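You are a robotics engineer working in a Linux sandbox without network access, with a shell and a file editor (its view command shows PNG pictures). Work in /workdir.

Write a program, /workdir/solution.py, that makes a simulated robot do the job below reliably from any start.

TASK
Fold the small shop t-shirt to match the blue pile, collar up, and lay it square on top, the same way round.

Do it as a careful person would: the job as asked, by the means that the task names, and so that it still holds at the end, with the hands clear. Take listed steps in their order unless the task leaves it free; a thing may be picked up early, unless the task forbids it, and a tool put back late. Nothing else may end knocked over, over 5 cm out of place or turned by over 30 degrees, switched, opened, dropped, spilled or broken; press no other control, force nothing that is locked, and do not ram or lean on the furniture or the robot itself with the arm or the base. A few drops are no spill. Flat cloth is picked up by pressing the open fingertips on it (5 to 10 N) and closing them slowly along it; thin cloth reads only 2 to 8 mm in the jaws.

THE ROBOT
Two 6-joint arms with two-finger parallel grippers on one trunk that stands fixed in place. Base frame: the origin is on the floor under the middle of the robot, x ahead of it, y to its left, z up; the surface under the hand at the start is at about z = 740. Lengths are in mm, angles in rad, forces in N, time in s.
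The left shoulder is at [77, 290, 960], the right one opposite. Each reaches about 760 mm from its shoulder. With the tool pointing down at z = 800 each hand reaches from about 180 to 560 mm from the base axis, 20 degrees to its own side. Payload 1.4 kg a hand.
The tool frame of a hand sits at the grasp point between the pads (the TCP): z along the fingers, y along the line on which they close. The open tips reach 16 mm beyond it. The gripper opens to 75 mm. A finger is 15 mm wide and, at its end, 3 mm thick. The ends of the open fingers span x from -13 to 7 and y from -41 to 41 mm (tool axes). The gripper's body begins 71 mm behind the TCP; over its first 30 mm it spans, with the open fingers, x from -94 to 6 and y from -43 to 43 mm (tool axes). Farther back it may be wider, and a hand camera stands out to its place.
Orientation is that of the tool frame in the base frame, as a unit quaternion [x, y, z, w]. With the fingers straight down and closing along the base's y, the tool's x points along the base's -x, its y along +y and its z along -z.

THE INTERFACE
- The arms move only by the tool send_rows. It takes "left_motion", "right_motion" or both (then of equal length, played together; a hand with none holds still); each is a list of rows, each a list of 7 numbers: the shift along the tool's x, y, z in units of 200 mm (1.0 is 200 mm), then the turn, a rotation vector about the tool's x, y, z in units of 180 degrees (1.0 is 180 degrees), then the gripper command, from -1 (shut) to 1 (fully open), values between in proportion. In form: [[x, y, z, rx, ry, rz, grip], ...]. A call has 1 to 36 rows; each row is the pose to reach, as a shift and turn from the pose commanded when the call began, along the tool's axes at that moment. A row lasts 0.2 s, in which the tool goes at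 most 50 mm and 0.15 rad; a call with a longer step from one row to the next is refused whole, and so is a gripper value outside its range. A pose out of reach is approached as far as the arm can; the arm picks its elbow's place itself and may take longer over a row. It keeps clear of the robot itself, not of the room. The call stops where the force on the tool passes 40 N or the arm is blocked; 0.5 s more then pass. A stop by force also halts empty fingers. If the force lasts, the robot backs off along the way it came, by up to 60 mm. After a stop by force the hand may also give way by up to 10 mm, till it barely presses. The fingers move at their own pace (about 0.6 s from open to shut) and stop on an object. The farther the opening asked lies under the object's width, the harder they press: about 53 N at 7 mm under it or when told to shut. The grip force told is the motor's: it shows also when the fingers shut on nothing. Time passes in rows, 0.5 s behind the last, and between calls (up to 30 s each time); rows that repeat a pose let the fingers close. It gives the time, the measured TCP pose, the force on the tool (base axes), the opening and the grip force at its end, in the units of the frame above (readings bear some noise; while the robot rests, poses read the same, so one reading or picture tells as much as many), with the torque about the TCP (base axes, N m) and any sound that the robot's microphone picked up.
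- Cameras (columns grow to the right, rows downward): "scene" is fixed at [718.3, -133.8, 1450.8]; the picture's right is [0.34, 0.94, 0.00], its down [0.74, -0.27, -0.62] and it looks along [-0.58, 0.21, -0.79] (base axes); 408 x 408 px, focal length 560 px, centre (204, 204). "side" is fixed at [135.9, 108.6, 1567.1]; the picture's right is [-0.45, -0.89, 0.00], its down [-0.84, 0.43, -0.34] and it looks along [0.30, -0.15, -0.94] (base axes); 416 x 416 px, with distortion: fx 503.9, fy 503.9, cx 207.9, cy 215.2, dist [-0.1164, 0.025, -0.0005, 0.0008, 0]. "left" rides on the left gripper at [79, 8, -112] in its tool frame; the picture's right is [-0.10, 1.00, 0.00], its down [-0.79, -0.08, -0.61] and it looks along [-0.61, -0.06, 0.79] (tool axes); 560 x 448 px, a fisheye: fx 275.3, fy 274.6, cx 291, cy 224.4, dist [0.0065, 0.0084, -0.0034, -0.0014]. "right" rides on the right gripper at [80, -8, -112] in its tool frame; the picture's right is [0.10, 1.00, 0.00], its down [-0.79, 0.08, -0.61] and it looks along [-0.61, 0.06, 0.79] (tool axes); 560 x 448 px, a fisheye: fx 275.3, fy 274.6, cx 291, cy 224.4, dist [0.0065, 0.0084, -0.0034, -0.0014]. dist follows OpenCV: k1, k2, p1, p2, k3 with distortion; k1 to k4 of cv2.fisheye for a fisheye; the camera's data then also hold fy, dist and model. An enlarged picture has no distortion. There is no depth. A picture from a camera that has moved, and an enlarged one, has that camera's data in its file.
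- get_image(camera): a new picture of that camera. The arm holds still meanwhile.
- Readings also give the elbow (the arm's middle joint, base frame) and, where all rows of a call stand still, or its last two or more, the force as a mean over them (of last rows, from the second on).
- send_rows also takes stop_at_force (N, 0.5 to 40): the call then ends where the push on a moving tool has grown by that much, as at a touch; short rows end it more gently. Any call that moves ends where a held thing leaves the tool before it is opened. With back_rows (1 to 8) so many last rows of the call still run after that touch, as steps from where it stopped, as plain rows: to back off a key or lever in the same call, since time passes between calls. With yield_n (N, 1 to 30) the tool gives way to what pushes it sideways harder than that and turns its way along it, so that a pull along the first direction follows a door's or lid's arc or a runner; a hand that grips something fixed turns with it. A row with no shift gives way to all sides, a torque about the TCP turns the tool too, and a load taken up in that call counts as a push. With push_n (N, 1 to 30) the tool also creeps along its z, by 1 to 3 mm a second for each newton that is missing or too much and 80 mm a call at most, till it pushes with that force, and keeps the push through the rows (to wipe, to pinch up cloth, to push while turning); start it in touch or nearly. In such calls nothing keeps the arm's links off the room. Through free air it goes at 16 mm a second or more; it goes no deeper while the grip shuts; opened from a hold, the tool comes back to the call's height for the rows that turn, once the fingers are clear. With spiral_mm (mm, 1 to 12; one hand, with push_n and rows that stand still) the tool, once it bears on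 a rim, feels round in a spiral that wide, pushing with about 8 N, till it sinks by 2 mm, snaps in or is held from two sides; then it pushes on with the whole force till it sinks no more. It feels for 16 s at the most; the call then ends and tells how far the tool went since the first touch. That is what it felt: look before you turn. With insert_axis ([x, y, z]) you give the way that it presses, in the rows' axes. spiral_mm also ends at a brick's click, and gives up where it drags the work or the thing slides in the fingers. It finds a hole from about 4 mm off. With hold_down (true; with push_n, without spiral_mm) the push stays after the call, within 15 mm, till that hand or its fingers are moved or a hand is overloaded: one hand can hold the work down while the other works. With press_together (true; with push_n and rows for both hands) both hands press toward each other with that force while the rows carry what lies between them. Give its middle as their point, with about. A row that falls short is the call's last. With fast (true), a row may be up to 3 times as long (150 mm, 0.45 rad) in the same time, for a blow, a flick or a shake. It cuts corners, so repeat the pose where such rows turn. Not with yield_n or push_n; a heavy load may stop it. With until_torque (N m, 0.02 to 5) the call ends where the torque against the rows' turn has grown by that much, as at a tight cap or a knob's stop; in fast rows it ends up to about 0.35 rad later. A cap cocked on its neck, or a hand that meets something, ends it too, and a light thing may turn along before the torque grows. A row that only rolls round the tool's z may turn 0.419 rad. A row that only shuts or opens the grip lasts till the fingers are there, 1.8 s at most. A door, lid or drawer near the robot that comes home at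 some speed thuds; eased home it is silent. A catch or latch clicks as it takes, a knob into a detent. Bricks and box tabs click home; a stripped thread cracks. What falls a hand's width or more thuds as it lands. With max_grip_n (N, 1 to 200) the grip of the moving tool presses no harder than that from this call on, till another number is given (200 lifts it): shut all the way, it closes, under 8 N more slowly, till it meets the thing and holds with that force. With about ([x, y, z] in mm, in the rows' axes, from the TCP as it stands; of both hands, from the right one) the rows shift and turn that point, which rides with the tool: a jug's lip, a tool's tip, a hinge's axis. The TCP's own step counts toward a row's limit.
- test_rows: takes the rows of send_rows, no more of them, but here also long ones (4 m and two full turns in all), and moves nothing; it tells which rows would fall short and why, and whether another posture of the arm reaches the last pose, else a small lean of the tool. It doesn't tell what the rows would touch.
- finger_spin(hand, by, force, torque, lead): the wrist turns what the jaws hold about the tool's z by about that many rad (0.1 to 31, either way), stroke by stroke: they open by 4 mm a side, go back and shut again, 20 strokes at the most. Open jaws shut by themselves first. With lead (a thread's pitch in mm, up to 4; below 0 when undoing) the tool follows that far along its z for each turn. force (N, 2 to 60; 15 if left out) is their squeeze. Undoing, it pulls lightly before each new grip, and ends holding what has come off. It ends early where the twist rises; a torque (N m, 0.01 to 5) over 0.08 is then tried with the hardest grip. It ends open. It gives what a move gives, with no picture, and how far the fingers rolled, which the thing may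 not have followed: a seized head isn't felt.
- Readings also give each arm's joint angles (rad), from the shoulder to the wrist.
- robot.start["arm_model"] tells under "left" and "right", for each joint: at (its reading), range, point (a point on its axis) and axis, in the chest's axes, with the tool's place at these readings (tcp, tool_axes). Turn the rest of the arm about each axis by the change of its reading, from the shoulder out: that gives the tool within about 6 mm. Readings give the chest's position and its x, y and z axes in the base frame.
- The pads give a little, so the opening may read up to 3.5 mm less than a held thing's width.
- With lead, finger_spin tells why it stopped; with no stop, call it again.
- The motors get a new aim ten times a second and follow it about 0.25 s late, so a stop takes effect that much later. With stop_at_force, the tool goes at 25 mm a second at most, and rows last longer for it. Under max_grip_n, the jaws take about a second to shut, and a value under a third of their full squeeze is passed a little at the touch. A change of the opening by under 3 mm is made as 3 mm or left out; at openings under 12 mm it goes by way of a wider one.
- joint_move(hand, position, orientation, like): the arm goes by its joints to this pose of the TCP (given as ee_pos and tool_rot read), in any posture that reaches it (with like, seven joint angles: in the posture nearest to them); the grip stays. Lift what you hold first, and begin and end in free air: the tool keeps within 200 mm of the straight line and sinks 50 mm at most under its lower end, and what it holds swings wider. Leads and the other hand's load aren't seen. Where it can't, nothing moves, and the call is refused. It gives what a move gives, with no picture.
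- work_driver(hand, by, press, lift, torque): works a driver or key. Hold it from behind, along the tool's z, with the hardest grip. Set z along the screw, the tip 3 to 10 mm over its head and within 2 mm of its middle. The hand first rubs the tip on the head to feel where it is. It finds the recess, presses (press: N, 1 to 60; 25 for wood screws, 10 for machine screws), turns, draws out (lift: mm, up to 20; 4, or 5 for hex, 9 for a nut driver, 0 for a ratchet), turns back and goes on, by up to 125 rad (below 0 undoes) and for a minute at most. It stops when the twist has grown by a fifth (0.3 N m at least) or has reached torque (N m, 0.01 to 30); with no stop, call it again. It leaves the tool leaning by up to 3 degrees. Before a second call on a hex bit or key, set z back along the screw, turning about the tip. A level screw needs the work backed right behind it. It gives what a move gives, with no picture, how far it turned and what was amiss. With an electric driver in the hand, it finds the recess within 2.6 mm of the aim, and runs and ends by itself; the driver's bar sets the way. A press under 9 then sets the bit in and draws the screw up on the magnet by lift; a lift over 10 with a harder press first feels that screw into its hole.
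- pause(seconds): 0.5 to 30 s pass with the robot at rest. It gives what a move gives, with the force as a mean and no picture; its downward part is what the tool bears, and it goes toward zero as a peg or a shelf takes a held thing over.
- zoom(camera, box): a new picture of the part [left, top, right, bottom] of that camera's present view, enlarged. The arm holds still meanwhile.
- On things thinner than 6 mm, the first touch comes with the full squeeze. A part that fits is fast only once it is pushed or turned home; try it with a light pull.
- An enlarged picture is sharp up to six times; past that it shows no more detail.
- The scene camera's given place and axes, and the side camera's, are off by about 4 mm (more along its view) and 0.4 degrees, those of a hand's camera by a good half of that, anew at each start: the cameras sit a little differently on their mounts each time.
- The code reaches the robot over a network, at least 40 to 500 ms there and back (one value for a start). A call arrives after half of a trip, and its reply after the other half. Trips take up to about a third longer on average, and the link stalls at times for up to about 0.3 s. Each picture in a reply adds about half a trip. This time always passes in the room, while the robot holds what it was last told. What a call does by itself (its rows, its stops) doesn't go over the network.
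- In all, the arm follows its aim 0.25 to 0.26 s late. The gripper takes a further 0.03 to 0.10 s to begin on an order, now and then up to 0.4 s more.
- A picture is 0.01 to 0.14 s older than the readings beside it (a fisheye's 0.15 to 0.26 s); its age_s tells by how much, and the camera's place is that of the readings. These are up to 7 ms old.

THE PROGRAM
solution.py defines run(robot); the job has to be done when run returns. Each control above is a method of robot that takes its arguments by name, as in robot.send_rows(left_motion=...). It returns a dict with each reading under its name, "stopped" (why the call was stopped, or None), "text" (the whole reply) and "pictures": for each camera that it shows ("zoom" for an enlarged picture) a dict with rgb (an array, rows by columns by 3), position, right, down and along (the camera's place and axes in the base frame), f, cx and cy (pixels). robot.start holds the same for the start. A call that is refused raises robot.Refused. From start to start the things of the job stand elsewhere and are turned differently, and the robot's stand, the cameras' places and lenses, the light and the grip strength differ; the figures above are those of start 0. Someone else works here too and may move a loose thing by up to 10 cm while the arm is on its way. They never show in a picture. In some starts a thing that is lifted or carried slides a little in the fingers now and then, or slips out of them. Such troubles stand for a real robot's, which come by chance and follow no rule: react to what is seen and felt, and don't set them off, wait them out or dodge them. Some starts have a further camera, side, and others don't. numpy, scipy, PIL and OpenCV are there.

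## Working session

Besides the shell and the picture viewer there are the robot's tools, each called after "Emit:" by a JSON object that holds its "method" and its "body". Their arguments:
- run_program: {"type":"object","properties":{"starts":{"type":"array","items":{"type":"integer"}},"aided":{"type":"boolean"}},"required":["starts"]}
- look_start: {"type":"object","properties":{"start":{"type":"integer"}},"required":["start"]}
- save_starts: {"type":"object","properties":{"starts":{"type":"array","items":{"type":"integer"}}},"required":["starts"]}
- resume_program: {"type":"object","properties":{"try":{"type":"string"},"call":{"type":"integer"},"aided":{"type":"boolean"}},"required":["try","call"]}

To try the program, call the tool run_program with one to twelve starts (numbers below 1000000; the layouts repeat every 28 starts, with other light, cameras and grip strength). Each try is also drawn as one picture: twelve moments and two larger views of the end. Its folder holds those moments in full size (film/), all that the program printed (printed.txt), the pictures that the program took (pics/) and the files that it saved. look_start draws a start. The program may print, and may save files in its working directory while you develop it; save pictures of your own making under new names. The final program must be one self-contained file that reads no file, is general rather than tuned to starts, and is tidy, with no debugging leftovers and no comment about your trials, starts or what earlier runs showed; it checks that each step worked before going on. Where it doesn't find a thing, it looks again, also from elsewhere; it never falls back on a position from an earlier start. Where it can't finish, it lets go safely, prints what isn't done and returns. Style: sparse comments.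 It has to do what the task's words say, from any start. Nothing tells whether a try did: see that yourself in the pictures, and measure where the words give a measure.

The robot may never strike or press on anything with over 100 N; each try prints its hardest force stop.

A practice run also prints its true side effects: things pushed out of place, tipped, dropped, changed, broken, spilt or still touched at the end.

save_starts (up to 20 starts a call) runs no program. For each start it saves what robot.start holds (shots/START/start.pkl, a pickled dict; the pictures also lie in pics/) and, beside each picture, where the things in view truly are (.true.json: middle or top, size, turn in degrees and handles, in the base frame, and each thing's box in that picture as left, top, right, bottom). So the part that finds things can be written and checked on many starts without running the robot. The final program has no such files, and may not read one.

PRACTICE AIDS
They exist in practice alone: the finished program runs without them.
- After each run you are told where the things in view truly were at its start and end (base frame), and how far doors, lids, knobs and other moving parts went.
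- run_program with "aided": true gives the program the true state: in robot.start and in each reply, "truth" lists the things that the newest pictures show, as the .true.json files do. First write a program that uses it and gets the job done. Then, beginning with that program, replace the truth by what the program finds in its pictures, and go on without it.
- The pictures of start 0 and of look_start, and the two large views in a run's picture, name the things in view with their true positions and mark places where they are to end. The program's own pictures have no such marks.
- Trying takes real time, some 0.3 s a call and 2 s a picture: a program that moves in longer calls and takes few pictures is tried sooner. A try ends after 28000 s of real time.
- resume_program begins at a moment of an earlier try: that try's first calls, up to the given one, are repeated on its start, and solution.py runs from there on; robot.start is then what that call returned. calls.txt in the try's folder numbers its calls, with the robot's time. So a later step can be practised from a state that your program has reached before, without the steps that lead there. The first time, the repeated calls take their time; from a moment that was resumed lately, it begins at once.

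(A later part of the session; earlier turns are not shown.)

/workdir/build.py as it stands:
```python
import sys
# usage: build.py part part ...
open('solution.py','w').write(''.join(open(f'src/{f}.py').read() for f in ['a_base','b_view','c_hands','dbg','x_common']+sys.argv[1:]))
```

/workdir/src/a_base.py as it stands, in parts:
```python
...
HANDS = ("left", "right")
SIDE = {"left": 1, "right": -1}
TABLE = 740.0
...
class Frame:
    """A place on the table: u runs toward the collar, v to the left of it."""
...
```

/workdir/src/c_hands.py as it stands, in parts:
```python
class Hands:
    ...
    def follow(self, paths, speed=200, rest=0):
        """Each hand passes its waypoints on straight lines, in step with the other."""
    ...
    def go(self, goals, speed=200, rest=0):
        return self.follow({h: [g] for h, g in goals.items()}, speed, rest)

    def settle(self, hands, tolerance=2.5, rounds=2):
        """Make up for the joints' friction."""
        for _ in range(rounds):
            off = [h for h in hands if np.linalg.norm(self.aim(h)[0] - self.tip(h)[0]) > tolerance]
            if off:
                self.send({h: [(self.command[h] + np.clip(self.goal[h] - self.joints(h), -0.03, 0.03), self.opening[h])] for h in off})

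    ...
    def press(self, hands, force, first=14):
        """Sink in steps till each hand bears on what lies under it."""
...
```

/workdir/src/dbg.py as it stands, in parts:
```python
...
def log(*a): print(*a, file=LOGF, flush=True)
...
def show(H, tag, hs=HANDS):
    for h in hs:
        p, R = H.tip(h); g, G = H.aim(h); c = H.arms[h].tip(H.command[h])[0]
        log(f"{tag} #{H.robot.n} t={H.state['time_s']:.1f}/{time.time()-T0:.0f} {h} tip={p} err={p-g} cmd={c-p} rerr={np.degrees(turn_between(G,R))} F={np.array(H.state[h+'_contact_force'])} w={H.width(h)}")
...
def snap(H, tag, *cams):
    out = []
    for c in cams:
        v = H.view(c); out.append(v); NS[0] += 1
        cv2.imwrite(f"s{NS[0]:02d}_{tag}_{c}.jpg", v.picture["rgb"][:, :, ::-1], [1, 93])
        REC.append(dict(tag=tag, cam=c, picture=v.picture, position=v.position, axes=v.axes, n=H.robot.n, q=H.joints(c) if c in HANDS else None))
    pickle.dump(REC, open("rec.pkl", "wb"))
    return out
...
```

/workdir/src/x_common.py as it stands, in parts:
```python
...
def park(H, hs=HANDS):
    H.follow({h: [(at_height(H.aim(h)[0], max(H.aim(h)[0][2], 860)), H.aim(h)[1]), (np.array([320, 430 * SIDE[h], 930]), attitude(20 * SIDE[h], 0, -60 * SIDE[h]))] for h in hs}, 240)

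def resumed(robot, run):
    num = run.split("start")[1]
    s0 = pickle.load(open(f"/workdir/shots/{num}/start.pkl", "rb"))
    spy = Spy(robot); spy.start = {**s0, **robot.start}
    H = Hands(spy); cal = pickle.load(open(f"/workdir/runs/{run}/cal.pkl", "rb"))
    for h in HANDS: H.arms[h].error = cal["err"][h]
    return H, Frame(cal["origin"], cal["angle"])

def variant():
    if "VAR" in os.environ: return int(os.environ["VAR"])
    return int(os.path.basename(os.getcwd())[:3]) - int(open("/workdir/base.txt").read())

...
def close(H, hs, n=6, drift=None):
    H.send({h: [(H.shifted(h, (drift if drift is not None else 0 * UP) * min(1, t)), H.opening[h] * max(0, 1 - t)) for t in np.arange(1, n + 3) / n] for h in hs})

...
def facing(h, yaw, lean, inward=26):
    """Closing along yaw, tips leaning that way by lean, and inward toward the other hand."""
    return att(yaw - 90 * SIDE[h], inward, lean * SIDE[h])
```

```bash
cd /workdir; cat src/e12.py src/e9.py src/e11.py; cat src_old/e4.py; cat dry.py ov.py tile.py
```

```text
def run(robot):
    H, S = resumed(robot, "009_start253"); var = variant(); log("variant", var)
    F = Frame((550, -19), -3); V = {"left": 82, "right": -82}; W = 46
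    H.go({h: (F(-40, 160 * SIDE[h], 880), facing(h, F.angle, 10, 30), W) for h in HANDS}, 240)
    H.follow({h: [(F(0, V[h], 830), facing(h, F.angle, 8, 35), W), (F(0, V[h], 760), facing(h, F.angle, 8, 35), W)] for h in HANDS})
    H.settle(HANDS); show(H, "hover"); H.press(HANDS, 8, 10); show(H, "pressed"); snap(H, "pressed", *HANDS)
    close(H, HANDS); show(H, "closed"); snap(H, "closed", *HANDS)
    def both(pts, speed=120):
        H.follow({h: [(F(u, V[h] + 4 * SIDE[h], TABLE + z), facing(h, F.angle, l, 30), *w) for u, z, l, *w in pts] for h in HANDS}, speed, rest=1); show(H, "moved")
    both([(5, 60, 15), (10, 160, 25), (0, 270, 32)])
    snap(H, "up", "side", "scene", *HANDS)
    both([(-80, 250, 15), (-160, 200, 5)])
    snap(H, "over", "side", "scene", *HANDS)
    both([(-220, 140, 0), (-270, 70, 0)])
    snap(H, "down", "side", "scene", *HANDS)

def run(robot):
    H, S = resumed(robot, "009_start253"); h = "right"; var = variant(); log("variant", var)
    P = Frame((424, -450), 20); Y = np.array([0, 1., 0])
    def mv(pts, speed=120):
        H.follow({h: [(np.array(p[0], float), *p[1:]) for p in pts]}, speed, rest=1); show(H, "moved", [h])
    def end():
        H.go({h: (P(-40, 0, 940), attitude(20, 0), 75)}, 200, rest=1)
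        snap(H, "end", "side", "right")
    if var != 1: H.go({"left": (np.array([450, 330, 900]), attitude(-70, 60), 75)}, 240)
    if var == 0:
        p, R = scoop2(H, h, np.array([485, -137, CLOTH]), Y, att(0, 15, 30))
        mv([(p + 50 * UP, R), ((465, -170, 850), att(0, 15, 25))]); snap(H, "half", "side", "scene", "left")
        mv([((405, -260, 870), att(10, 15, 20)), (P(0, 100, 880), att(20, 15, 15))], 100); snap(H, "edge", "side", "left", h)
        mv([(P(0, 0, 870), att(20, 15, 10))], 100); snap(H, "mid", "side", "left", h)
        R2 = att(20, 15, 5)
        mv([(P(0, -60, 830), R2), (P(0, -80, 800), R2)], 80); snap(H, "laid", "side", h)
        mv([(P(0, -80, 800), R2, 30), (P(0, -130, 800), att(20, 20, 0), 30), (P(0, -140, 880), att(20, 20, -10), 50)], 100)
        end()
    if var == 1:
        H.go({"right": (np.array([450, -400, 900]), attitude(60, 60), 75)}, 240)
        h = "left"
        p, R = scoop2(H, h, np.array([485, 86, CLOTH]), -Y, att(0, 15, -30))
        mv([(p + 40 * UP, R), ((485, 40, 835), att(0, 15, -10)), ((485, -30, 860), att(0, 20, 0))]); snap(H, "half", "side", "scene", "right")
        mv([((480, -100, 880), att(0, 35, -10))]); snap(H, "more", "side", "scene", "right")
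        mv([((450, -180, 880), att(0, 40, -20))]); snap(H, "more", "side", "scene", "right")
        mv([((420, -220, 860), att(0, 40, -30))]); snap(H, "more", "side", "scene", "right")
    if var == 2:
        arm = H.arms[h]
        c = np.array([480, -25, CLOTH]); b = arm.bearing(c)
        mv([(c + 150 * UP, attitude(b, 0, -90), 75), (c + 30 * UP, attitude(b, 0, -90), 75)], 200)
        H.settle([h]); H.press([h], 5); show(H, "pressed", [h]); snap(H, "pressed", "left", h)
        for k in range(2):
            t0, R0, _ = arm.tip(H.command[h]); rows = []; q = H.command[h]
            for a in np.linspace(0, np.pi / 2, 17)[1:]:
                q = arm.solve(t0, turn(UP * a) @ R0, q); rows.append((q, 75))
            H.send({h: rows}); H.goal[h] = q; show(H, "turned", [h])
            snap(H, "turned", "side", "scene", "left")
        H.go({h: (c + 120 * UP, H.tip(h)[1])}); park(H); snap(H, "end", "side", "scene")

def run(robot):
    H, S = resumed(robot, "009_start253"); A = S.angle; var = variant(); log("variant", var)
    h = "right"; arm = H.arms[h]
    a = S(225, -10); back = S(-190, 0) - S(0, 0)
    H.follow({h: [(a + 120 * UP, att(A, 5), 50), (a + 16 * UP, att(A, 5), 50)]}); H.settle([h]); H.press([h], 6, 10); show(H, "pressed", [h])
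    p0, R0, _ = arm.tip(H.command[h]); q = H.command[h]; rows = []
    for t in np.linspace(0, 1, 14)[1:]:
        q = arm.solve(p0 + back * t, blend(R0, att(A, -8), t), q); rows.append((q, 50))
    H.send({h: rows[:6]}); show(H, "slid", [h]); H.send({h: rows[6:]}); H.goal[h] = q; show(H, "slid", [h])
    p, R = H.tip(h); H.go({h: (p + 100 * UP, R)})
    park(H); snap(H, "near", "side", "scene")

def carry(H, moves, sweep):
    paths = {}
    for h, (a, b, Rb, apex) in moves.items():
        pts = arc(a, b, apex, 10); Ra = H.goal[h][1]
        paths[h] = [(p, blend(Ra, Rb, (i + 1) / len(pts))) for i, p in enumerate(pts)]
    H.follow(paths, 120); show(H, "carried", moves)
    snap(H, "carried", "side", *moves)
    H.follow({h: [(p[-1][0], p[-1][1], 40), (p[-1][0] + sweep, p[-1][1], 40), (p[-1][0] + sweep + 70 * UP, p[-1][1], 40)] for h, p in paths.items()}, 120)
    snap(H, "released", *moves)

def run(robot):
    key = round(float(robot.start["pictures"]["scene"]["position"][0]), 1)
    var = KEYS[key]; log("variant", var, os.getcwd())
    H = Hands(Spy(robot)); S = survey(H).frame
    for h in ("right", "left"):
        s = SIDE[h]; o = "left" if h == "right" else "right"; A = S.angle
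        inward = (S(0, 0) - S(0, s))
        sa, sb = S(355, s * 250), S(355, -s * 22)
        Rsa, Rsb = lean(H, h, sa, A), lean(H, h, sb, A - 25 * s)
        if var in (0, 1):
            ha, hb = S(22, s * 168), S(22, s * 50)
            Rh = attitude(A + s * 90, 15); op = 36
            if var == 1: ha, hb = S(45, s * 170), S(45, s * 42)
            H.go({h: (sa + 120 * UP, Rsa), o: (S(60, -s * 60, 880), attitude(A + s * 60, 10))}, 240)
            pinch(H, {h: (sa, Rsa), o: (ha, Rh)})
            carry(H, {h: (sa, sb, Rsb, 110), o: (ha, hb, attitude(A + s * 90, 0), 50)}, 25 * inward)
        else:
            ha, hb = S(25, s * 168), S(25, s * 58)
            Rh = attitude(A, -12)
            steps = [(sa, Rsa, sb, Rsb, 110), (ha, Rh, hb, Rh, 45)]
            if var == 3: steps = steps[::-1]
            if var == 4:
                steps = [(S(200, s * 168), attitude(A, 0), S(200, s * 56), attitude(A, 10), 50)] + steps
            for a, Ra, b, Rb, apex in steps:
                pinch(H, {h: (a, Ra)}, via=100)
                carry(H, {h: (a, b, Rb, apex)}, 25 * inward)
                snap(H, "step", "side")
                if var == 4 and apex == 110: break
        park(H); snap(H, "side", "side", h)
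# kinematic dry run: python3 dry.py START [VAR]
import sys,os,pickle,runpy,numpy as np
from scipy.spatial.transform import Rotation as Rot
os.makedirs('/tmp/dry',exist_ok=True); os.chdir('/tmp/dry')
if len(sys.argv)>2: os.environ['VAR']=sys.argv[2]
G=runpy.run_path('/workdir/solution.py')
s0=pickle.load(open(f'/workdir/shots/{sys.argv[1]}/start.pkl','rb'))
BODY=np.array([[x,y,z] for x in(-94,6) for y in(-55,55) for z in(-71,-101)]+[[95,y,z] for y in(-20,20) for z in(-100,-130)]+[[x,y,-190] for x in(-84,-4) for y in(-40,40)],float)
class R:
    class Refused(Exception): pass
    def __init__(s):
        s.start=s0; s.arms={h:G['Arm'](h,s0) for h in G['HANDS']}; s.t=0
        s.q={h:np.array(s0[h+'_joint angles'])[G['JOINTS']] for h in s.arms}; s.w={h:75 for h in s.arms}
    def send_rows(s,**k):
        txt=[]
        base={h:s.arms[h].forward(s.q[h])[:2] for h in s.arms}
        n=len(next(iter(k.values()))); assert n<=36
        for i in range(n):
          pts={}
          for h,a in s.arms.items():
            if h+'_motion' in k:
                r=np.array(k[h+'_motion'][i]); P,Q=base[h]; p,q=P+Q@r[:3]*200,Q@G['turn'](r[3:6]*np.pi)
                p0,q0=a.forward(s.q[h])[:2]
                if np.linalg.norm(p-p0)>50 or np.linalg.norm(G['turn_between'](q0,q))>.15: raise s.Refused(f'step {p-p0} {G["turn_between"](q0,q)}')
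                s.q[h]=a.solve(p+q@G['TIP'],q,s.q[h]); s.w[h]=(r[6]+1)*37.5
            P,Q,_,J=a.forward(s.q[h]); B=np.vstack([P+BODY@Q.T]); pts[h]=np.vstack([B,J[3:]])
            if B[:,2].min()<752: txt.append(f'LOW {h} {B[:,2].min():.0f}')
            if ((B[:,0]<168)&(B[:,2]<862)).any(): txt.append(f'BEAM {h}')
          d=np.linalg.norm(pts['left'][:,None]-pts['right'],axis=2).min()
          if d<35: txt.append(f'NEAR {d:.0f}')
        s.t+=.2*n+.6
        o=dict(stopped=None,text='\n'.join(txt[:1]+txt[-1:]),time_s=s.t)
        for h,a in s.arms.items():
            o[h+'_joint angles']=np.insert(s.q[h],2,0).tolist(); o[h+'_width']=max(s.w[h],2.5); o[h+'_contact_force']=[0,0,max(0,(752-a.tip(s.q[h])[0][2])*.7)]
        return o
    def get_image(s,camera): return dict(pictures={camera:s0['pictures'][camera]},text='')
try: G['run'](R())
finally: print(open('/tmp/dry/log.txt').read())
import pickle,sys,glob,os
exec(open('/workdir/src/a_base.py').read()+open('/workdir/src/b_view.py').read())
from tile import tile
def load(r):
    v=View(r['picture']); v.position,v.axes=r['position'],r['axes']; return v
def orth(v,z=748,box=(150,800,-300,300),res=1.25,grid=True):
    X,Y=np.meshgrid(np.arange(box[1],box[0],-res),np.arange(box[3],box[2],-res),indexing='ij')
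    u,w=v.project(np.dstack([X,Y,np.full(X.shape,z)]))
    im=cv2.remap(v.picture['rgb'],np.float32(u-.5),np.float32(w-.5),cv2.INTER_CUBIC)[:,:,::-1].copy()
    im=np.uint8(np.clip(im*(110/max(np.mean(im[im.sum(2)>0]),1)),0,255))
    if grid:
      for x in range(-900,1000,50):
        for y in range(-900,1000,50):
            cv2.circle(im,(int((box[3]-y)/res),int((box[1]-x)/res)),2 if x%100==0 and y%100==0 else 1,(0,255,255) if y else (0,0,255),-1)
    return im
if __name__=='__main__':
    # ov.py cols H z x0,x1,y0,y1 run:index ...
    ims=[]; box=eval(sys.argv[4])
    for a in sys.argv[5:]:
        d,ks=a.split(':'); R=pickle.load(open(glob.glob(f'/workdir/runs/{d}')[-1]+'/rec.pkl','rb'))
        for k in ks.split(','):
            r=R[int(k)-1 if int(k)>0 else int(k)]; im=orth(load(r),float(sys.argv[3]),box,(box[1]-box[0])/int(sys.argv[2])); cv2.putText(im,f"{d[-8:]} {k} {r['tag']} {r['cam']}",(4,16),0,.5,(255,255,255),1); ims.append(im)
    c=int(sys.argv[1])
    while len(ims)%c: ims.append(ims[0]*0)
    cv2.imwrite('/workdir/v/t.png',np.vstack([np.hstack(ims[i:i+c]) for i in range(0,len(ims),c)]))
import sys,cv2,numpy as np,glob,os
def tile(files,out,cols=3,H=400):
    ims=[]
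    for f in files:
        im=cv2.imread(f) if isinstance(f,str) else f
        W=int(H*1.25); s=min(H/im.shape[0],W/im.shape[1]); im=cv2.resize(im,None,fx=s,fy=s,interpolation=cv2.INTER_AREA if s<1 else cv2.INTER_CUBIC)
        c=np.zeros((H,W,3),np.uint8); c[:im.shape[0],:im.shape[1]]=im[:H,:W]
        if isinstance(f,str): cv2.putText(c,os.path.basename(f)[:-4],(4,16),0,0.55,(0,255,255),2)
        ims.append(c)
    while len(ims)%cols: ims.append(np.zeros_like(ims[0]))
    cv2.imwrite(out,np.vstack([np.hstack(ims[i:i+cols]) for i in range(0,len(ims),cols)]))
if __name__=='__main__':
    tile(sys.argv[3:],'/workdir/v/t.png',int(sys.argv[1]),int(sys.argv[2]))
```

View /workdir/start0/pics/000_side.png

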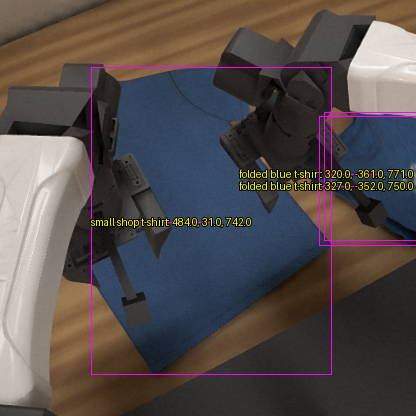

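```bash
cd /workdir; ls runs/022_start253 runs/022_start253/film; cat runs/022_start253/log.txt; python3 tile.py 4 330 runs/022_start253/s*.jpg; cat runs/022_start253/calls.txt | tail -30
```

```text
runs/022_start253:
calls.txt
film
film.png
log.txt
pics
printed.txt
rec.pkl
s01_pressed_left.jpg
s02_pressed_right.jpg
s03_closed_left.jpg
s04_closed_right.jpg
s05_up_side.jpg
s06_up_scene.jpg
s07_up_left.jpg
s08_up_right.jpg
s09_over_side.jpg
s10_over_scene.jpg
s11_over_left.jpg
s12_over_right.jpg
s13_down_side.jpg
s14_down_scene.jpg
s15_down_left.jpg
s16_down_right.jpg
solution.py

runs/022_start253/film:
00_86s.png
01_94s.png
02_100s.png
03_106s.png
04_113s.png
05_119s.png
06_119s.png
07_129s.png
08_133s.png
09_135s.png
10_138s.png
11_139s.png
variant 0
hover #4 t=116.2/67 left tip=[558.3  64.  763.7] err=[4.  1.1 3.7] cmd=[-14.2 -11.9 -25.2] rerr=[-0.4 -0.6  0.6] F=[0.2 0.3 1.2] w=45.8
hover #4 t=116.2/67 right tip=[544.8 -98.9 759.6] err=[-0.9  2.  -0.4] cmd=[19.4 -4.7 -0.6] rerr=[ 0.4  0.1 -0.1] F=[-5.3 -1.   0.2] w=46.2
pressed #9 t=121.1/93 left tip=[558.5  61.1 754.1] err=[ 4.2 -1.8 -5.9] cmd=[-14.3  -8.9 -39. ] rerr=[-1.3 -0.6  0.6] F=[-3.4  1.7  7.7] w=46.0
pressed #9 t=121.1/93 right tip=[549.4 -96.3 748.3] err=[  3.7   4.6 -11.7] cmd=[ 14.9  -7.3 -19.3] rerr=[ 1.4 -0.4 -0.5] F=[-7.4 -2.7  8.3] w=46.2
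closed #12 t=128.9/138 left tip=[558.1  56.5 751.7] err=[ 3.8 -6.4 -8.3] cmd=[-13.9  -4.3 -36.6] rerr=[-2.7 -0.2  0.4] F=[-5.9  2.   6.7] w=2.2
closed #12 t=128.9/138 right tip=[555.2 -91.8 747.4] err=[  9.5   9.1 -12.6] cmd=[  9.  -11.8 -18.4] rerr=[ 2.7 -1.5 -0.4] F=[-2.4 -0.7  5.6] w=1.1
moved #15 t=132.5/158 left tip=[ 553.1   68.3 1001.1] err=[-1.4  1.4 -8.9] cmd=[ 1.4 -1.4  8.9] rerr=[ 1.3  0.5 -0.8] F=[ 0.7 -0.3 -2. ] w=2.0
moved #15 t=132.5/158 right tip=[537.1 -99.9 993.6] err=[ -8.3   4.9 -16.4] cmd=[ 8.3 -4.9 16.4] rerr=[0.  2.1 2.4] F=[-0.2 -0.7 -3.1] w=0.9
moved #20 t=135.3/177 left tip=[395.7  81.4 940.2] err=[1.  6.1 0.2] cmd=[-1.  -6.1 -0.2] rerr=[ 1.4 -0.1  0.4] F=[ 4.3 -2.3  1.1] w=2.0
moved #20 t=135.3/177 right tip=[377.7 -97.7 937. ] err=[-8.  -1.2 -3. ] cmd=[8.  1.2 3. ] rerr=[-0.2  1.6  1.3] F=[5.4 1.4 1.1] w=0.9
moved #25 t=138.3/192 left tip=[288.4  86.2 813.2] err=[3.5 5.2 3.2] cmd=[-3.5 -5.2 -3.2] rerr=[ 0.4 -1.  -0.7] F=[ 3.5 -0.4 -0.6] w=2.0
moved #25 t=138.3/192 right tip=[264.4 -93.6 815.3] err=[-11.5  -2.8   5.3] cmd=[11.5  2.8 -5.3] rerr=[1.1 1.3 2.6] F=[2.2 1.  0.5] w=0.9
79 110.3 s send_rows
80 112.8 s send_rows
81 114.6 s send_rows
82 115.4 s send_rows
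83 116.2 s send_rows
84 117.2 s send_rows
85 118.1 s send_rows
86 119.1 s send_rows
87 120.1 s send_rows
88 121.1 s send_rows
89 121.2 s get_image
90 121.3 s get_image
91 128.9 s send_rows
92 129.0 s get_image
93 129.2 s get_image
94 132.5 s send_rows
95 132.5 s get_image
96 132.6 s get_image
97 132.7 s get_image
98 132.9 s get_image
99 135.3 s send_rows
100 135.4 s get_image
101 135.5 s get_image
102 135.6 s get_image
103 135.7 s get_image
104 138.3 s send_rows
105 138.4 s get_image
106 138.5 s get_image
107 138.6 s get_image
108 138.7 s get_image
```

View /workdir/v/t.png

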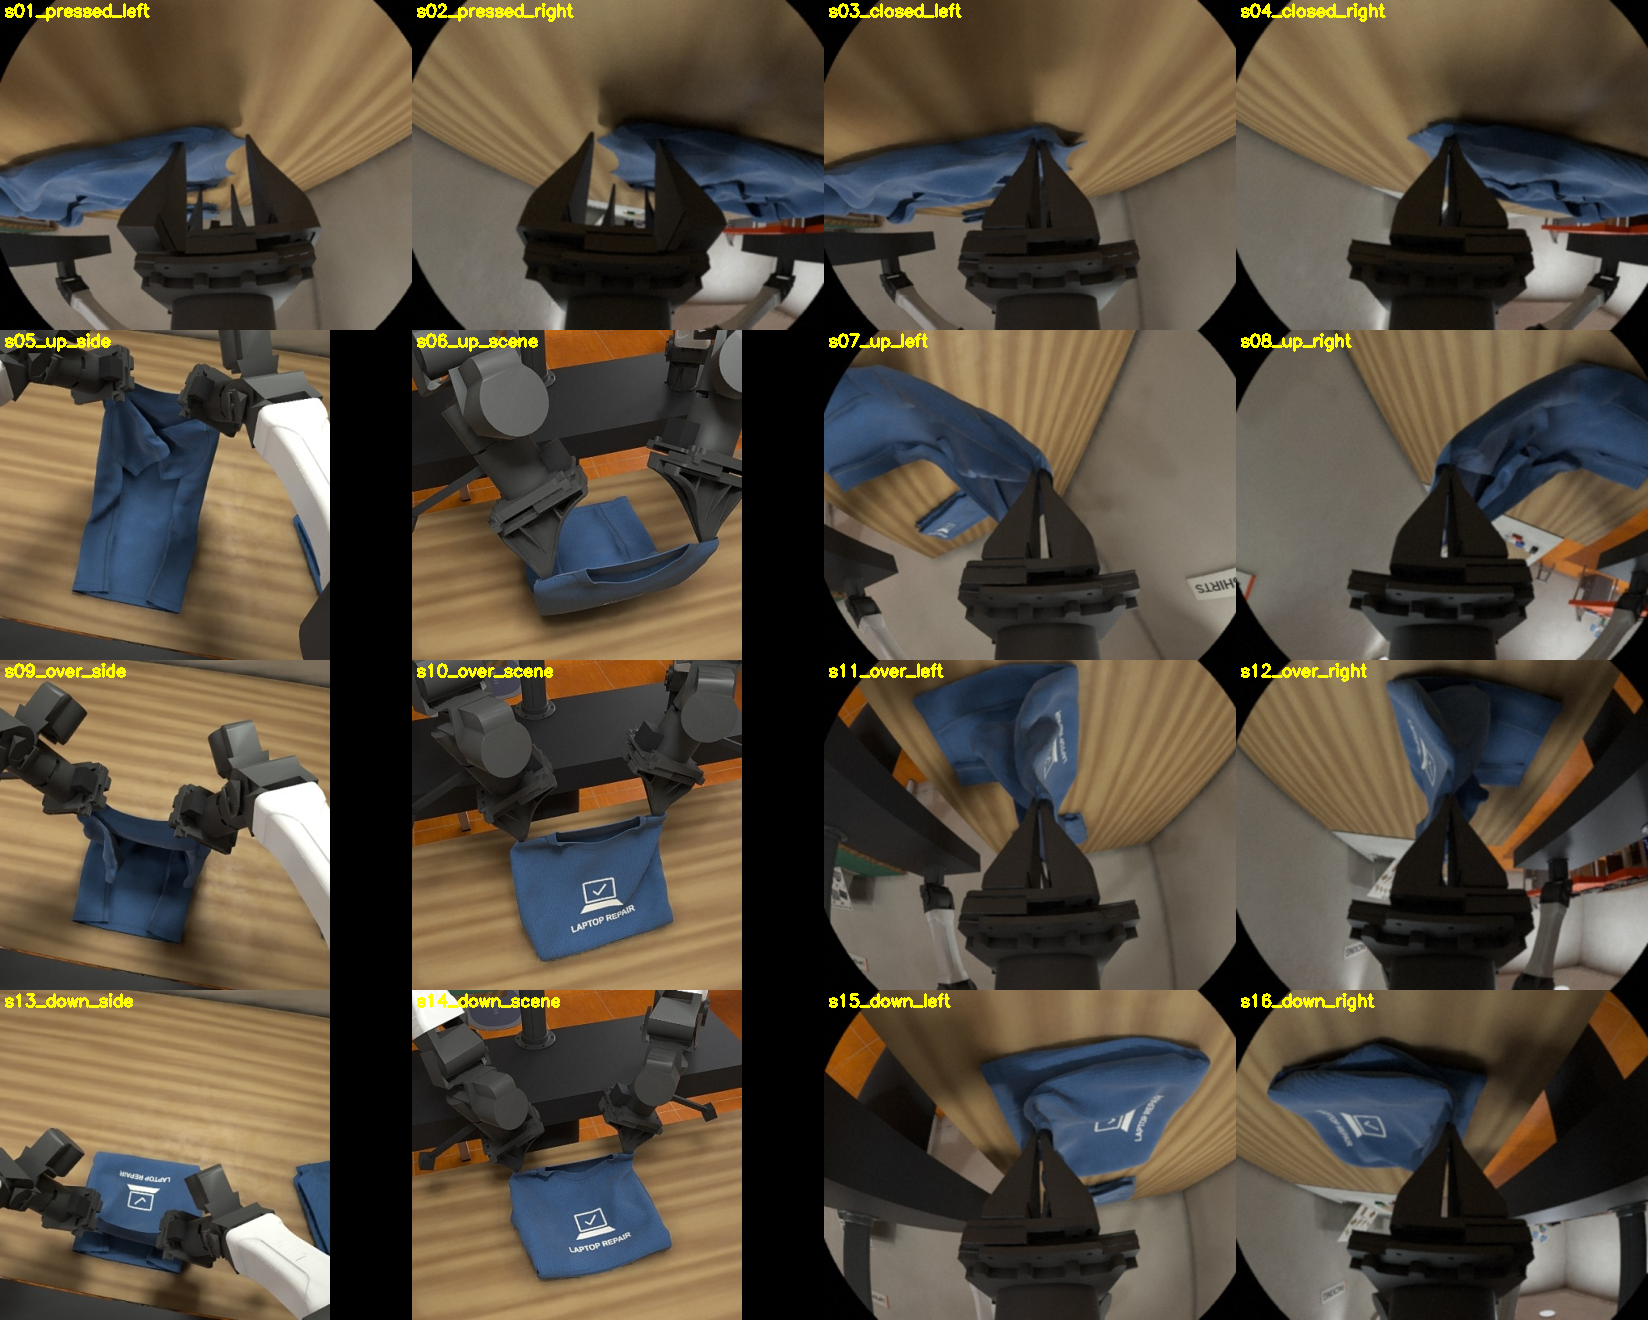

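```bash
cd /workdir; python3 ov.py 2 700 748 150,700,-250,250 021_start253:1,2; cat runs/021_start253/log.txt; sed -n 1,60p src_old/x_common.py | grep -n "def " ; grep -n -A14 "def pinch\|def arc\|def lean" src_old/x_common.py
```

```text
variant 0
pressed #8 t=100.5/18 right tip=[466.5 -30.1 738.2] err=[  2.    0.8 -19.8] cmd=[  2.3   7.  -17.9] rerr=[-0.  -0.4 -0.2] F=[-7.3 -5.6  5.3] w=49.1
slid #9 t=102.3/25 right tip=[420.2 -19.2 739.5] err=[-44.4  11.6 -18.5] cmd=[-38.9   1.  -19.2] rerr=[ 1.2 -2.  -0.3] F=[6.4 0.7 7.6] w=49.1
slid #10 t=104.3/33 right tip=[325.7  -7.3 739.5] err=[46.6  5.2 19.2] cmd=[-46.6  -5.2 -19.2] rerr=[ 1.4 -9.5  0.4] F=[ 7.5  0.6 13.2] w=49.1
2:def survey(H):
15:def lean(H, h, tip, yaw, lo=0):
21:def pinch(H, goals, opening=36, force=6, via=60, pics=True):
30:def arc(a, b, apex, end, n=8):
32:def blend(Ra, Rb, t): return turn(turn_between(Ra, Rb) * t) @ Ra
33:def park(H):
36:def resumed(robot, run):
45:def pinch2(H, goals, opening=36, force=6, via=60, pics=True, rows=12):
54:def drape_path(edge, d, z0, L, n=8, end=12):
58:def variant():
15:def lean(H, h, tip, yaw, lo=0):
16-    for tilt in range(lo, 46, 5):
17-        R = attitude(yaw, tilt)
18-        if H.arms[h].reaches(tip + 15 * unit(at_height(tip[:2] - H.arms[h].base, 0)) + 15 * UP, R): break
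19-    return R
20-
21:def pinch(H, goals, opening=36, force=6, via=60, pics=True):
22-    H.follow({h: [(p + via * UP, R, opening), (p + 14 * UP, R, opening)] for h, (p, R) in goals.items()})
23-    H.settle(goals); show(H, "hover", goals)
24-    for h in goals:
25-        H.press(h, force, [opening] * 8); show(H, "pressed", [h])
26-        if pics: snap(H, "pressed", h)
27-        H.press(h, force, [opening * .6, opening * .3, 0, 0]); show(H, "closed", [h])
28-        if pics: snap(H, "closed", h)
29-
30:def arc(a, b, apex, end, n=8):
31-    return [at_height(a + (b - a) * (1 - np.cos(t)) / 2, TABLE + apex * np.sin(t) ** 1.3 + end * t / np.pi + 4) for t in np.linspace(0, np.pi, n + 1)[1:]]
32-def blend(Ra, Rb, t): return turn(turn_between(Ra, Rb) * t) @ Ra
33-def park(H):
34-    H.follow({h: [(at_height(H.goal[h][0], max(H.goal[h][0][2], 850)), H.goal[h][1]), (np.array([320, 430 * SIDE[h], 930]), attitude(20 * SIDE[h], 0, -60 * SIDE[h]))] for h in HANDS}, 240)
35-
36-def resumed(robot, run):
37-    num = run.split("start")[1]
38-    s0 = pickle.load(open(f"/workdir/shots/{num}/start.pkl", "rb"))
39-    spy = Spy(robot); spy.start = {**s0, **robot.start}
40-    H = Hands(spy); cal = pickle.load(open(f"/workdir/runs/{run}/cal.pkl", "rb"))
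41-    for h in HANDS: H.arms[h].error = cal["err"][h]
42-    H.goal = {h: H.tip(h) for h in HANDS}
43-    return H, Frame(cal["origin"], cal["angle"])
44-
45:def pinch2(H, goals, opening=36, force=6, via=60, pics=True, rows=12):
46-    H.follow({h: [(p + via * UP, R, opening), (p + 16 * UP, R, opening)] for h, (p, R) in goals.items()})
47-    H.settle(goals); show(H, "hover", goals)
48-    for h in goals:
49-        H.press(h, force, [opening] * rows); show(H, "pressed", [h])
50-        if pics: snap(H, "pressed", h)
51-        H.press(h, force, [opening * .6, opening * .3, 0, 0]); show(H, "closed", [h])
52-        if pics: snap(H, "closed", h)
53-
54-def drape_path(edge, d, z0, L, n=8, end=12):
55-    """The low end of a hanging sheet of length L lands at edge; the hand moves along d."""
56-    return [at_height(edge + d * s, z0 + h) for s, h in L]
57-
58-def variant():
59-    import glob
```

View /workdir/v/t.png

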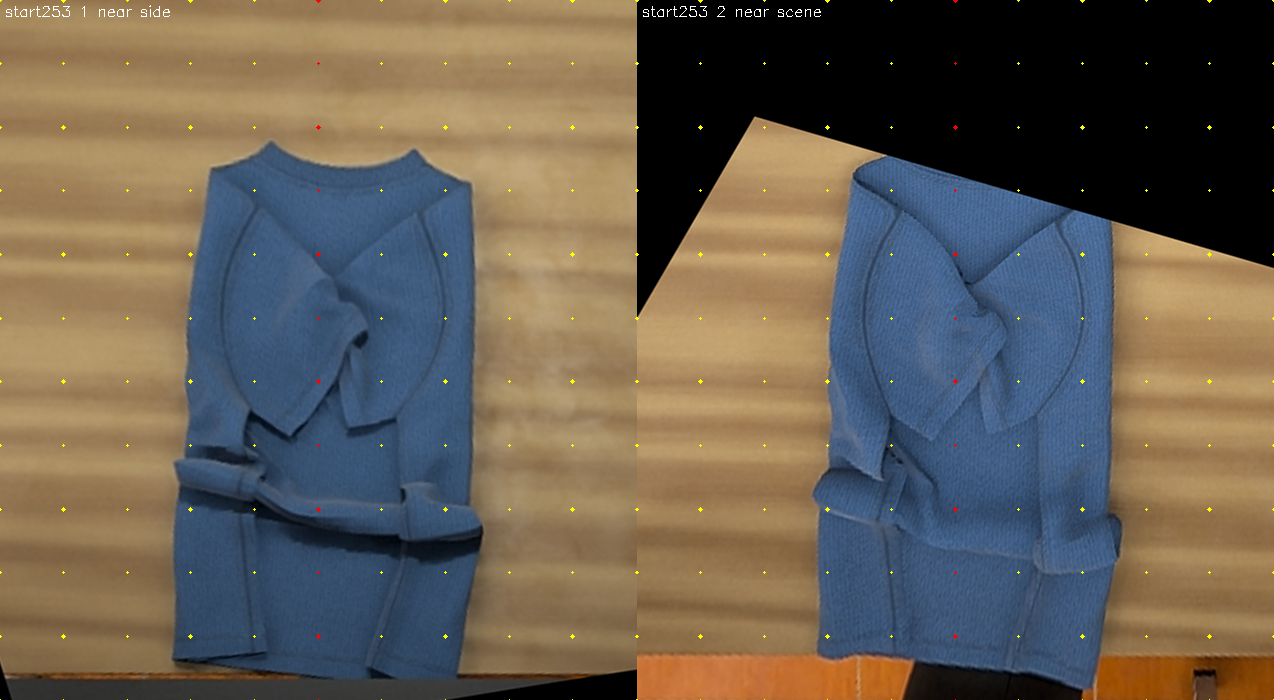

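```bash
cd /workdir; cat > src/e13.py <<'E'

def run(robot):
    H, S = resumed(robot, "009_start253"); var = variant(); log("variant", var)
    F = Frame((562, -19), -3)
    inner, W, V, lean = [(-42, 50, 86, 3), (-55, 62, 84, 0)][var]
    u0 = inner + W / 2
    H.go({h: (F(-50, 160 * SIDE[h], 880), facing(h, F.angle, 10, 30), W) for h in HANDS}, 240)
    H.follow({h: [(F(u0, V * SIDE[h], 830), facing(h, F.angle, lean, 35), W), (F(u0, V * SIDE[h], 760), facing(h, F.angle, lean, 35), W)] for h in HANDS})
    H.settle(HANDS, rounds=1); show(H, "hover"); H.press(HANDS, 8, 10); show(H, "pressed"); snap(H, "pressed", *HANDS)
    close(H, HANDS); show(H, "closed"); snap(H, "closed", *HANDS)
    def both(pts, speed=120):
        H.follow({h: [(F(u, (V + 6) * SIDE[h], TABLE + z), facing(h, F.angle, l, 30), *w) for u, z, l, *w in pts] for h in HANDS}, speed, rest=1); show(H, "moved")
    both([(u0 + 5, 60, 15), (0, 160, 25), (-12, 265, 32)])
    snap(H, "up", "side", "scene", *HANDS)
    f = -62
    both([(f - 15, 225, 15), (f - 80, 165, 5)])
    snap(H, "over", "side", *HANDS)
    both([(f - 150, 100, 0)])
    snap(H, "over", "side", *HANDS)
    both([(f - 200, 50, 0), (f - 222, 20, 0)])
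    snap(H, "down", "scene", *HANDS)
    both([(f - 222, 20, 0, 30), (f - 255, 20, -5, 30), (f - 262, 90, -5, 30)])
    park(H); snap(H, "end", "side", "scene")
E
echo 23 > base.txt; python3 build.py e13; python3 dry.py 253 0 | grep -v "^moved\|^hover"
```

```text
variant 0
pressed #6 t=10.2/0 left tip=[549.5  67.8 743.8] err=[  0.    0.  -16.2] cmd=[-0. -0. -0.] rerr=[ 0.   0.1 -0. ] F=[0.  0.  7.6] w=50.0
pressed #6 t=10.2/0 right tip=[ 540.5 -104.   730.1] err=[ -0.   -0.  -29.9] cmd=[ 0.  0. -0.] rerr=[-0.   0.1  0. ] F=[0.  0.  7.7] w=50.0
closed #9 t=12.4/0 left tip=[549.5  67.8 743.8] err=[  0.    0.  -16.2] cmd=[-0. -0. -0.] rerr=[ 0.   0.1 -0. ] F=[0.  0.  7.6] w=2.5
closed #9 t=12.4/0 right tip=[ 540.5 -104.   730.1] err=[ -0.   -0.  -29.9] cmd=[ 0.  0. -0.] rerr=[-0.   0.1  0. ] F=[0.  0.  7.7] w=2.5
```

Emit:
{"method": "resume_program", "body": {"try": "021_start253", "call": 79, "aided": true}}

```text
start 253: the program ran to its end; ended at 141 s after 34 calls; force stops 0; side effects: none; picture: runs/023_start253/film.png
truly, at the start (base frame, mm): small shop t-shirt middle [505.0, -23.0, 742.0], its own corners (two of the hem, then the upper outer ends) [[236.0, -192.0, 742.0], [255.0, 172.0, 743.0], [646.0, 244.0, 743.0], [617.0, -304.0, 743.0]], the middle of its top edge [729.0, -35.0, 742.0], 100% lying open; folded blue t-shirt middle [424.0, -450.0, 771.0], turned -70.0 degrees; folded blue t-shirt middle [433.0, -438.0, 750.0], turned -73.0 degrees
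truly, at the end (base frame, mm): small shop t-shirt middle [360.0, -15.0, 752.0], its own corners (two of the hem, then the upper outer ends) [[248.0, -52.0, 753.0], [255.0, 40.0, 749.0], [351.0, 34.0, 745.0], [347.0, -104.0, 749.0]], the middle of its top edge [248.0, -5.0, 747.0], 30% lying open; folded blue t-shirt middle [424.0, -450.0, 771.0], turned -70.0 degrees; folded blue t-shirt middle [433.0, -438.0, 750.0], turned -73.0 degrees; red pack middle [463.0, 770.0, 751.0], turned 0.0 degrees
```

Emit:
{"method": "resume_program", "body": {"try": "021_start253", "call": 79, "aided": true}}

```text
start 253: the program ran to its end; ended at 151 s after 34 calls; force stops 0; side effects: none; picture: runs/024_start253/film.png
truly, at the start (base frame, mm): small shop t-shirt middle [505.0, -23.0, 742.0], its own corners (two of the hem, then the upper outer ends) [[236.0, -192.0, 742.0], [255.0, 172.0, 743.0], [646.0, 244.0, 743.0], [617.0, -304.0, 743.0]], the middle of its top edge [729.0, -35.0, 742.0], 100% lying open; folded blue t-shirt middle [424.0, -450.0, 771.0], turned -70.0 degrees; folded blue t-shirt middle [433.0, -438.0, 750.0], turned -73.0 degrees
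truly, at the end (base frame, mm): small shop t-shirt middle [358.0, -8.0, 752.0], its own corners (two of the hem, then the upper outer ends) [[267.0, -46.0, 752.0], [272.0, 44.0, 748.0], [333.0, 26.0, 745.0], [325.0, -87.0, 749.0]], the middle of its top edge [229.0, -11.0, 742.0], 31% lying open; folded blue t-shirt middle [424.0, -450.0, 771.0], turned -70.0 degrees; folded blue t-shirt middle [433.0, -438.0, 750.0], turned -73.0 degrees; red pack middle [463.0, 770.0, 751.0], turned 0.0 degrees
```

```bash
cd /workdir; cat runs/023_start253/log.txt runs/024_start253/log.txt | cut -c1-170; python3 tile.py 6 250 runs/023_start253/s{03,04,05,09,10,11,12,13,14,15,16,17}*.jpg runs/024_start253/s{03,04,05,09,10,11,12,13,14,15,16,17}*.jpg; cp v/t.png v/a.png;  python3 ov.py 4 420 752 170,570,-220,180 023_start253:18,19 024_start253:18,19
```

```text
variant 0
hover #3 t=115.4/7 left tip=[554.7  72.1 768. ] err=[5.2 4.4 8. ] cmd=[-10.9 -13.8 -21.8] rerr=[ 0.5 -1.3  0.1] F=[0.9 0.1 2.1] w=48.8
hover #3 t=115.4/7 right tip=[ 531.9 -103.8  754.7] err=[-8.6  0.2 -5.3] cmd=[17.5 -2.2 -1.9] rerr=[-0.2  1.   0.6] F=[-5.4 -0.9  0.2] w=49.1
pressed #8 t=120.3/32 left tip=[556.4  68.2 752.5] err=[ 6.9  0.4 -7.5] cmd=[-12.7  -9.9 -38.3] rerr=[-0.3 -1.5  0.4] F=[-3.8  3.4  8.1] w=48.8
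pressed #8 t=120.3/32 right tip=[534.1 -99.8 746. ] err=[ -6.4   4.2 -14. ] cmd=[ 15.3  -6.2 -21.1] rerr=[1.2 1.2 0.1] F=[-6.7 -2.3  8. ] w=49.3
closed #11 t=124.2/51 left tip=[557.9  62.9 751.7] err=[ 8.3 -4.8 -8.3] cmd=[-14.1  -4.6 -37.4] rerr=[-2.  -1.7  0.1] F=[-6.1  2.4  6.5] w=3.1
closed #11 t=124.2/51 right tip=[536.7 -95.7 746.4] err=[ -3.9   8.3 -13.6] cmd=[ 12.8 -10.3 -21.4] rerr=[2.4 0.9 0. ] F=[-2.1 -1.7  7.5] w=3.5
moved #14 t=127.9/68 left tip=[552.   74.5 996.7] err=[-2.8  1.  -8.3] cmd=[ 2.8 -1.   8.3] rerr=[ 0.7  0.3 -1.3] F=[-1.   1.4 -2.7] w=3.1
moved #14 t=127.9/68 right tip=[ 534.3 -102.9  987.9] err=[-10.9   7.3 -17.1] cmd=[10.9 -7.3 17.1] rerr=[0.7 2.6 3. ] F=[ 0.5  0.1 -2.4] w=3.5
moved #19 t=130.7/82 left tip=[426.5  84.7 907. ] err=[1.5 4.4 2. ] cmd=[-1.5 -4.4 -2. ] rerr=[ 0.9 -0.7  0.2] F=[ 5.6 -2.5  0.1] w=3.1
moved #19 t=130.7/82 right tip=[407.4 -99.7 901.8] err=[-8.   3.8 -3.2] cmd=[ 8.  -3.8  3.2] rerr=[0.4 1.5 1.5] F=[4.8 2.1 1.5] w=3.5
moved #23 t=132.7/90 left tip=[357.8  88.2 841.8] err=[2.7 4.2 1.8] cmd=[-2.7 -4.2 -1.8] rerr=[ 0.7 -0.9 -0.9] F=[ 4.5 -2.  -0.6] w=3.1
moved #23 t=132.7/90 right tip=[337.2 -97.2 839.6] err=[-8.3  2.6 -0.4] cmd=[ 8.3 -2.6  0.4] rerr=[0.9 0.8 2.6] F=[5.  2.1 0.1] w=3.5
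moved #27 t=135.0/104 left tip=[293.2  87.9 773.8] err=[10.   0.1 13.8] cmd=[-10.   -0.1 -13.8] rerr=[-1.2 -2.4 -0.7] F=[ 0.5 -0.1  3.7] w=3.1
moved #27 t=135.0/104 right tip=[269.4 -91.9 772.1] err=[-4.2  4.1 12.1] cmd=[  4.2  -4.1 -12.1] rerr=[ 2.2 -0.7  2.6] F=[0.1 0.  2.7] w=3.5
moved #31 t=137.8/117 left tip=[245.  101.8 826. ] err=[ 1.7 11.9 -4. ] cmd=[ -1.7 -11.9   4. ] rerr=[ 1.8 -1.4  0.2] F=[-0.1  0.9 -2.1] w=29.9
moved #31 t=137.8/117 right tip=[ 221.4 -103.6  826.6] err=[-12.2  -9.6  -3.4] cmd=[12.2  9.6  3.4] rerr=[-0.5  0.7  1.7] F=[ 1.2 -1.6 -2.1] w=29.5
variant 1
hover #3 t=115.8/8 left tip=[547.2  69.9 768.2] err=[4.8 3.8 8.2] cmd=[-10.9 -10.8 -23.5] rerr=[ 0.4 -1.3 -0.3] F=[ 1.2 -0.4  1.9] w=62.7
hover #3 t=115.8/8 right tip=[ 525.8 -101.4  756.1] err=[-7.8  0.2 -3.9] cmd=[16.6 -2.4 -3.8] rerr=[-0.2  0.8  0.6] F=[-5.2 -0.9 -0.2] w=62.0
pressed #8 t=120.8/31 left tip=[547.8  67.4 752. ] err=[ 5.3  1.3 -8. ] cmd=[-11.4  -8.3 -38. ] rerr=[-0.3 -1.3  0.1] F=[-4.3  3.4  8. ] w=62.9
pressed #8 t=120.8/31 right tip=[527.2 -99.1 744.3] err=[ -6.5   2.5 -15.7] cmd=[ 15.2  -4.8 -20.9] rerr=[ 0.8  1.2 -0. ] F=[-5.9 -2.2  7.6] w=62.3
closed #11 t=133.8/101 left tip=[544.1  61.4 751.7] err=[ 1.7 -4.8 -8.3] cmd=[ -7.7  -2.3 -37.7] rerr=[-2.5  0.1  0.2] F=[-6.4  2.1  6.9] w=4.4
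closed #11 t=133.8/101 right tip=[530.3 -93.1 745.4] err=[ -3.3   8.6 -14.6] cmd=[ 12.1 -10.8 -22. ] rerr=[ 2.7  0.8 -0.1] F=[-4.3 -1.8  7.9] w=6.2
moved #14 t=137.8/127 left tip=[550.3  69.3 993.6] err=[ -4.4  -2.2 -11.4] cmd=[ 4.4  2.2 11.4] rerr=[ 0.6  0.8 -1.5] F=[-1.2  1.1 -3. ] w=4.4
moved #14 t=137.8/127 right tip=[ 534.3 -100.5  986.8] err=[-11.    7.8 -18.2] cmd=[11.  -7.8 18.2] rerr=[1.  2.7 3.5] F=[-1.  -0.1 -3.2] w=4.8
moved #19 t=140.7/145 left tip=[427.2  80.2 906.8] err=[2.3 1.9 1.8] cmd=[-2.3 -1.9 -1.8] rerr=[ 0.4 -0.5 -0. ] F=[ 5.7 -3.   0.1] w=4.4
moved #19 t=140.7/145 right tip=[408.9 -95.4 903.1] err=[-6.6  6.1 -1.9] cmd=[ 6.6 -6.1  1.9] rerr=[0.8 1.  1.7] F=[4.4 2.5 1.4] w=4.8
moved #23 t=142.6/159 left tip=[358.5  82.6 843.1] err=[3.5 0.7 3.1] cmd=[-3.5 -0.7 -3.1] rerr=[ 0.1 -1.2 -1. ] F=[ 4.4 -2.1 -0.5] w=4.4
moved #23 t=142.6/159 right tip=[338.5 -92.6 840.5] err=[-7.1  5.2  0.5] cmd=[ 7.1 -5.2 -0.5] rerr=[1.2 0.6 2.7] F=[5.1 2.5 0.1] w=4.8
moved #27 t=145.0/175 left tip=[294.8  83.2 774.5] err=[11.7 -2.6 14.5] cmd=[-11.7   2.6 -14.5] rerr=[-1.6 -2.7 -0.8] F=[ 0.4 -0.4  3.9] w=4.4
moved #27 t=145.0/175 right tip=[271.6 -87.3 773.4] err=[-2.1  6.7 13.4] cmd=[  2.1  -6.7 -13.4] rerr=[ 3.  -1.1  2.8] F=[0.  0.3 2.9] w=4.8
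moved #31 t=147.7/192 left tip=[245.5  99.8 825.8] err=[ 2.4 11.9 -4.2] cmd=[ -2.4 -11.9   4.2] rerr=[ 2.  -1.3 -0.1] F=[-0.3  1.  -2. ] w=30.4
moved #31 t=147.7/192 right tip=[ 221.1 -101.4  826.2] err=[-12.6  -9.5  -3.8] cmd=[12.6  9.5  3.8] rerr=[-0.3  0.6  1.7] F=[ 1.4 -1.5 -2.1] w=29.9
```

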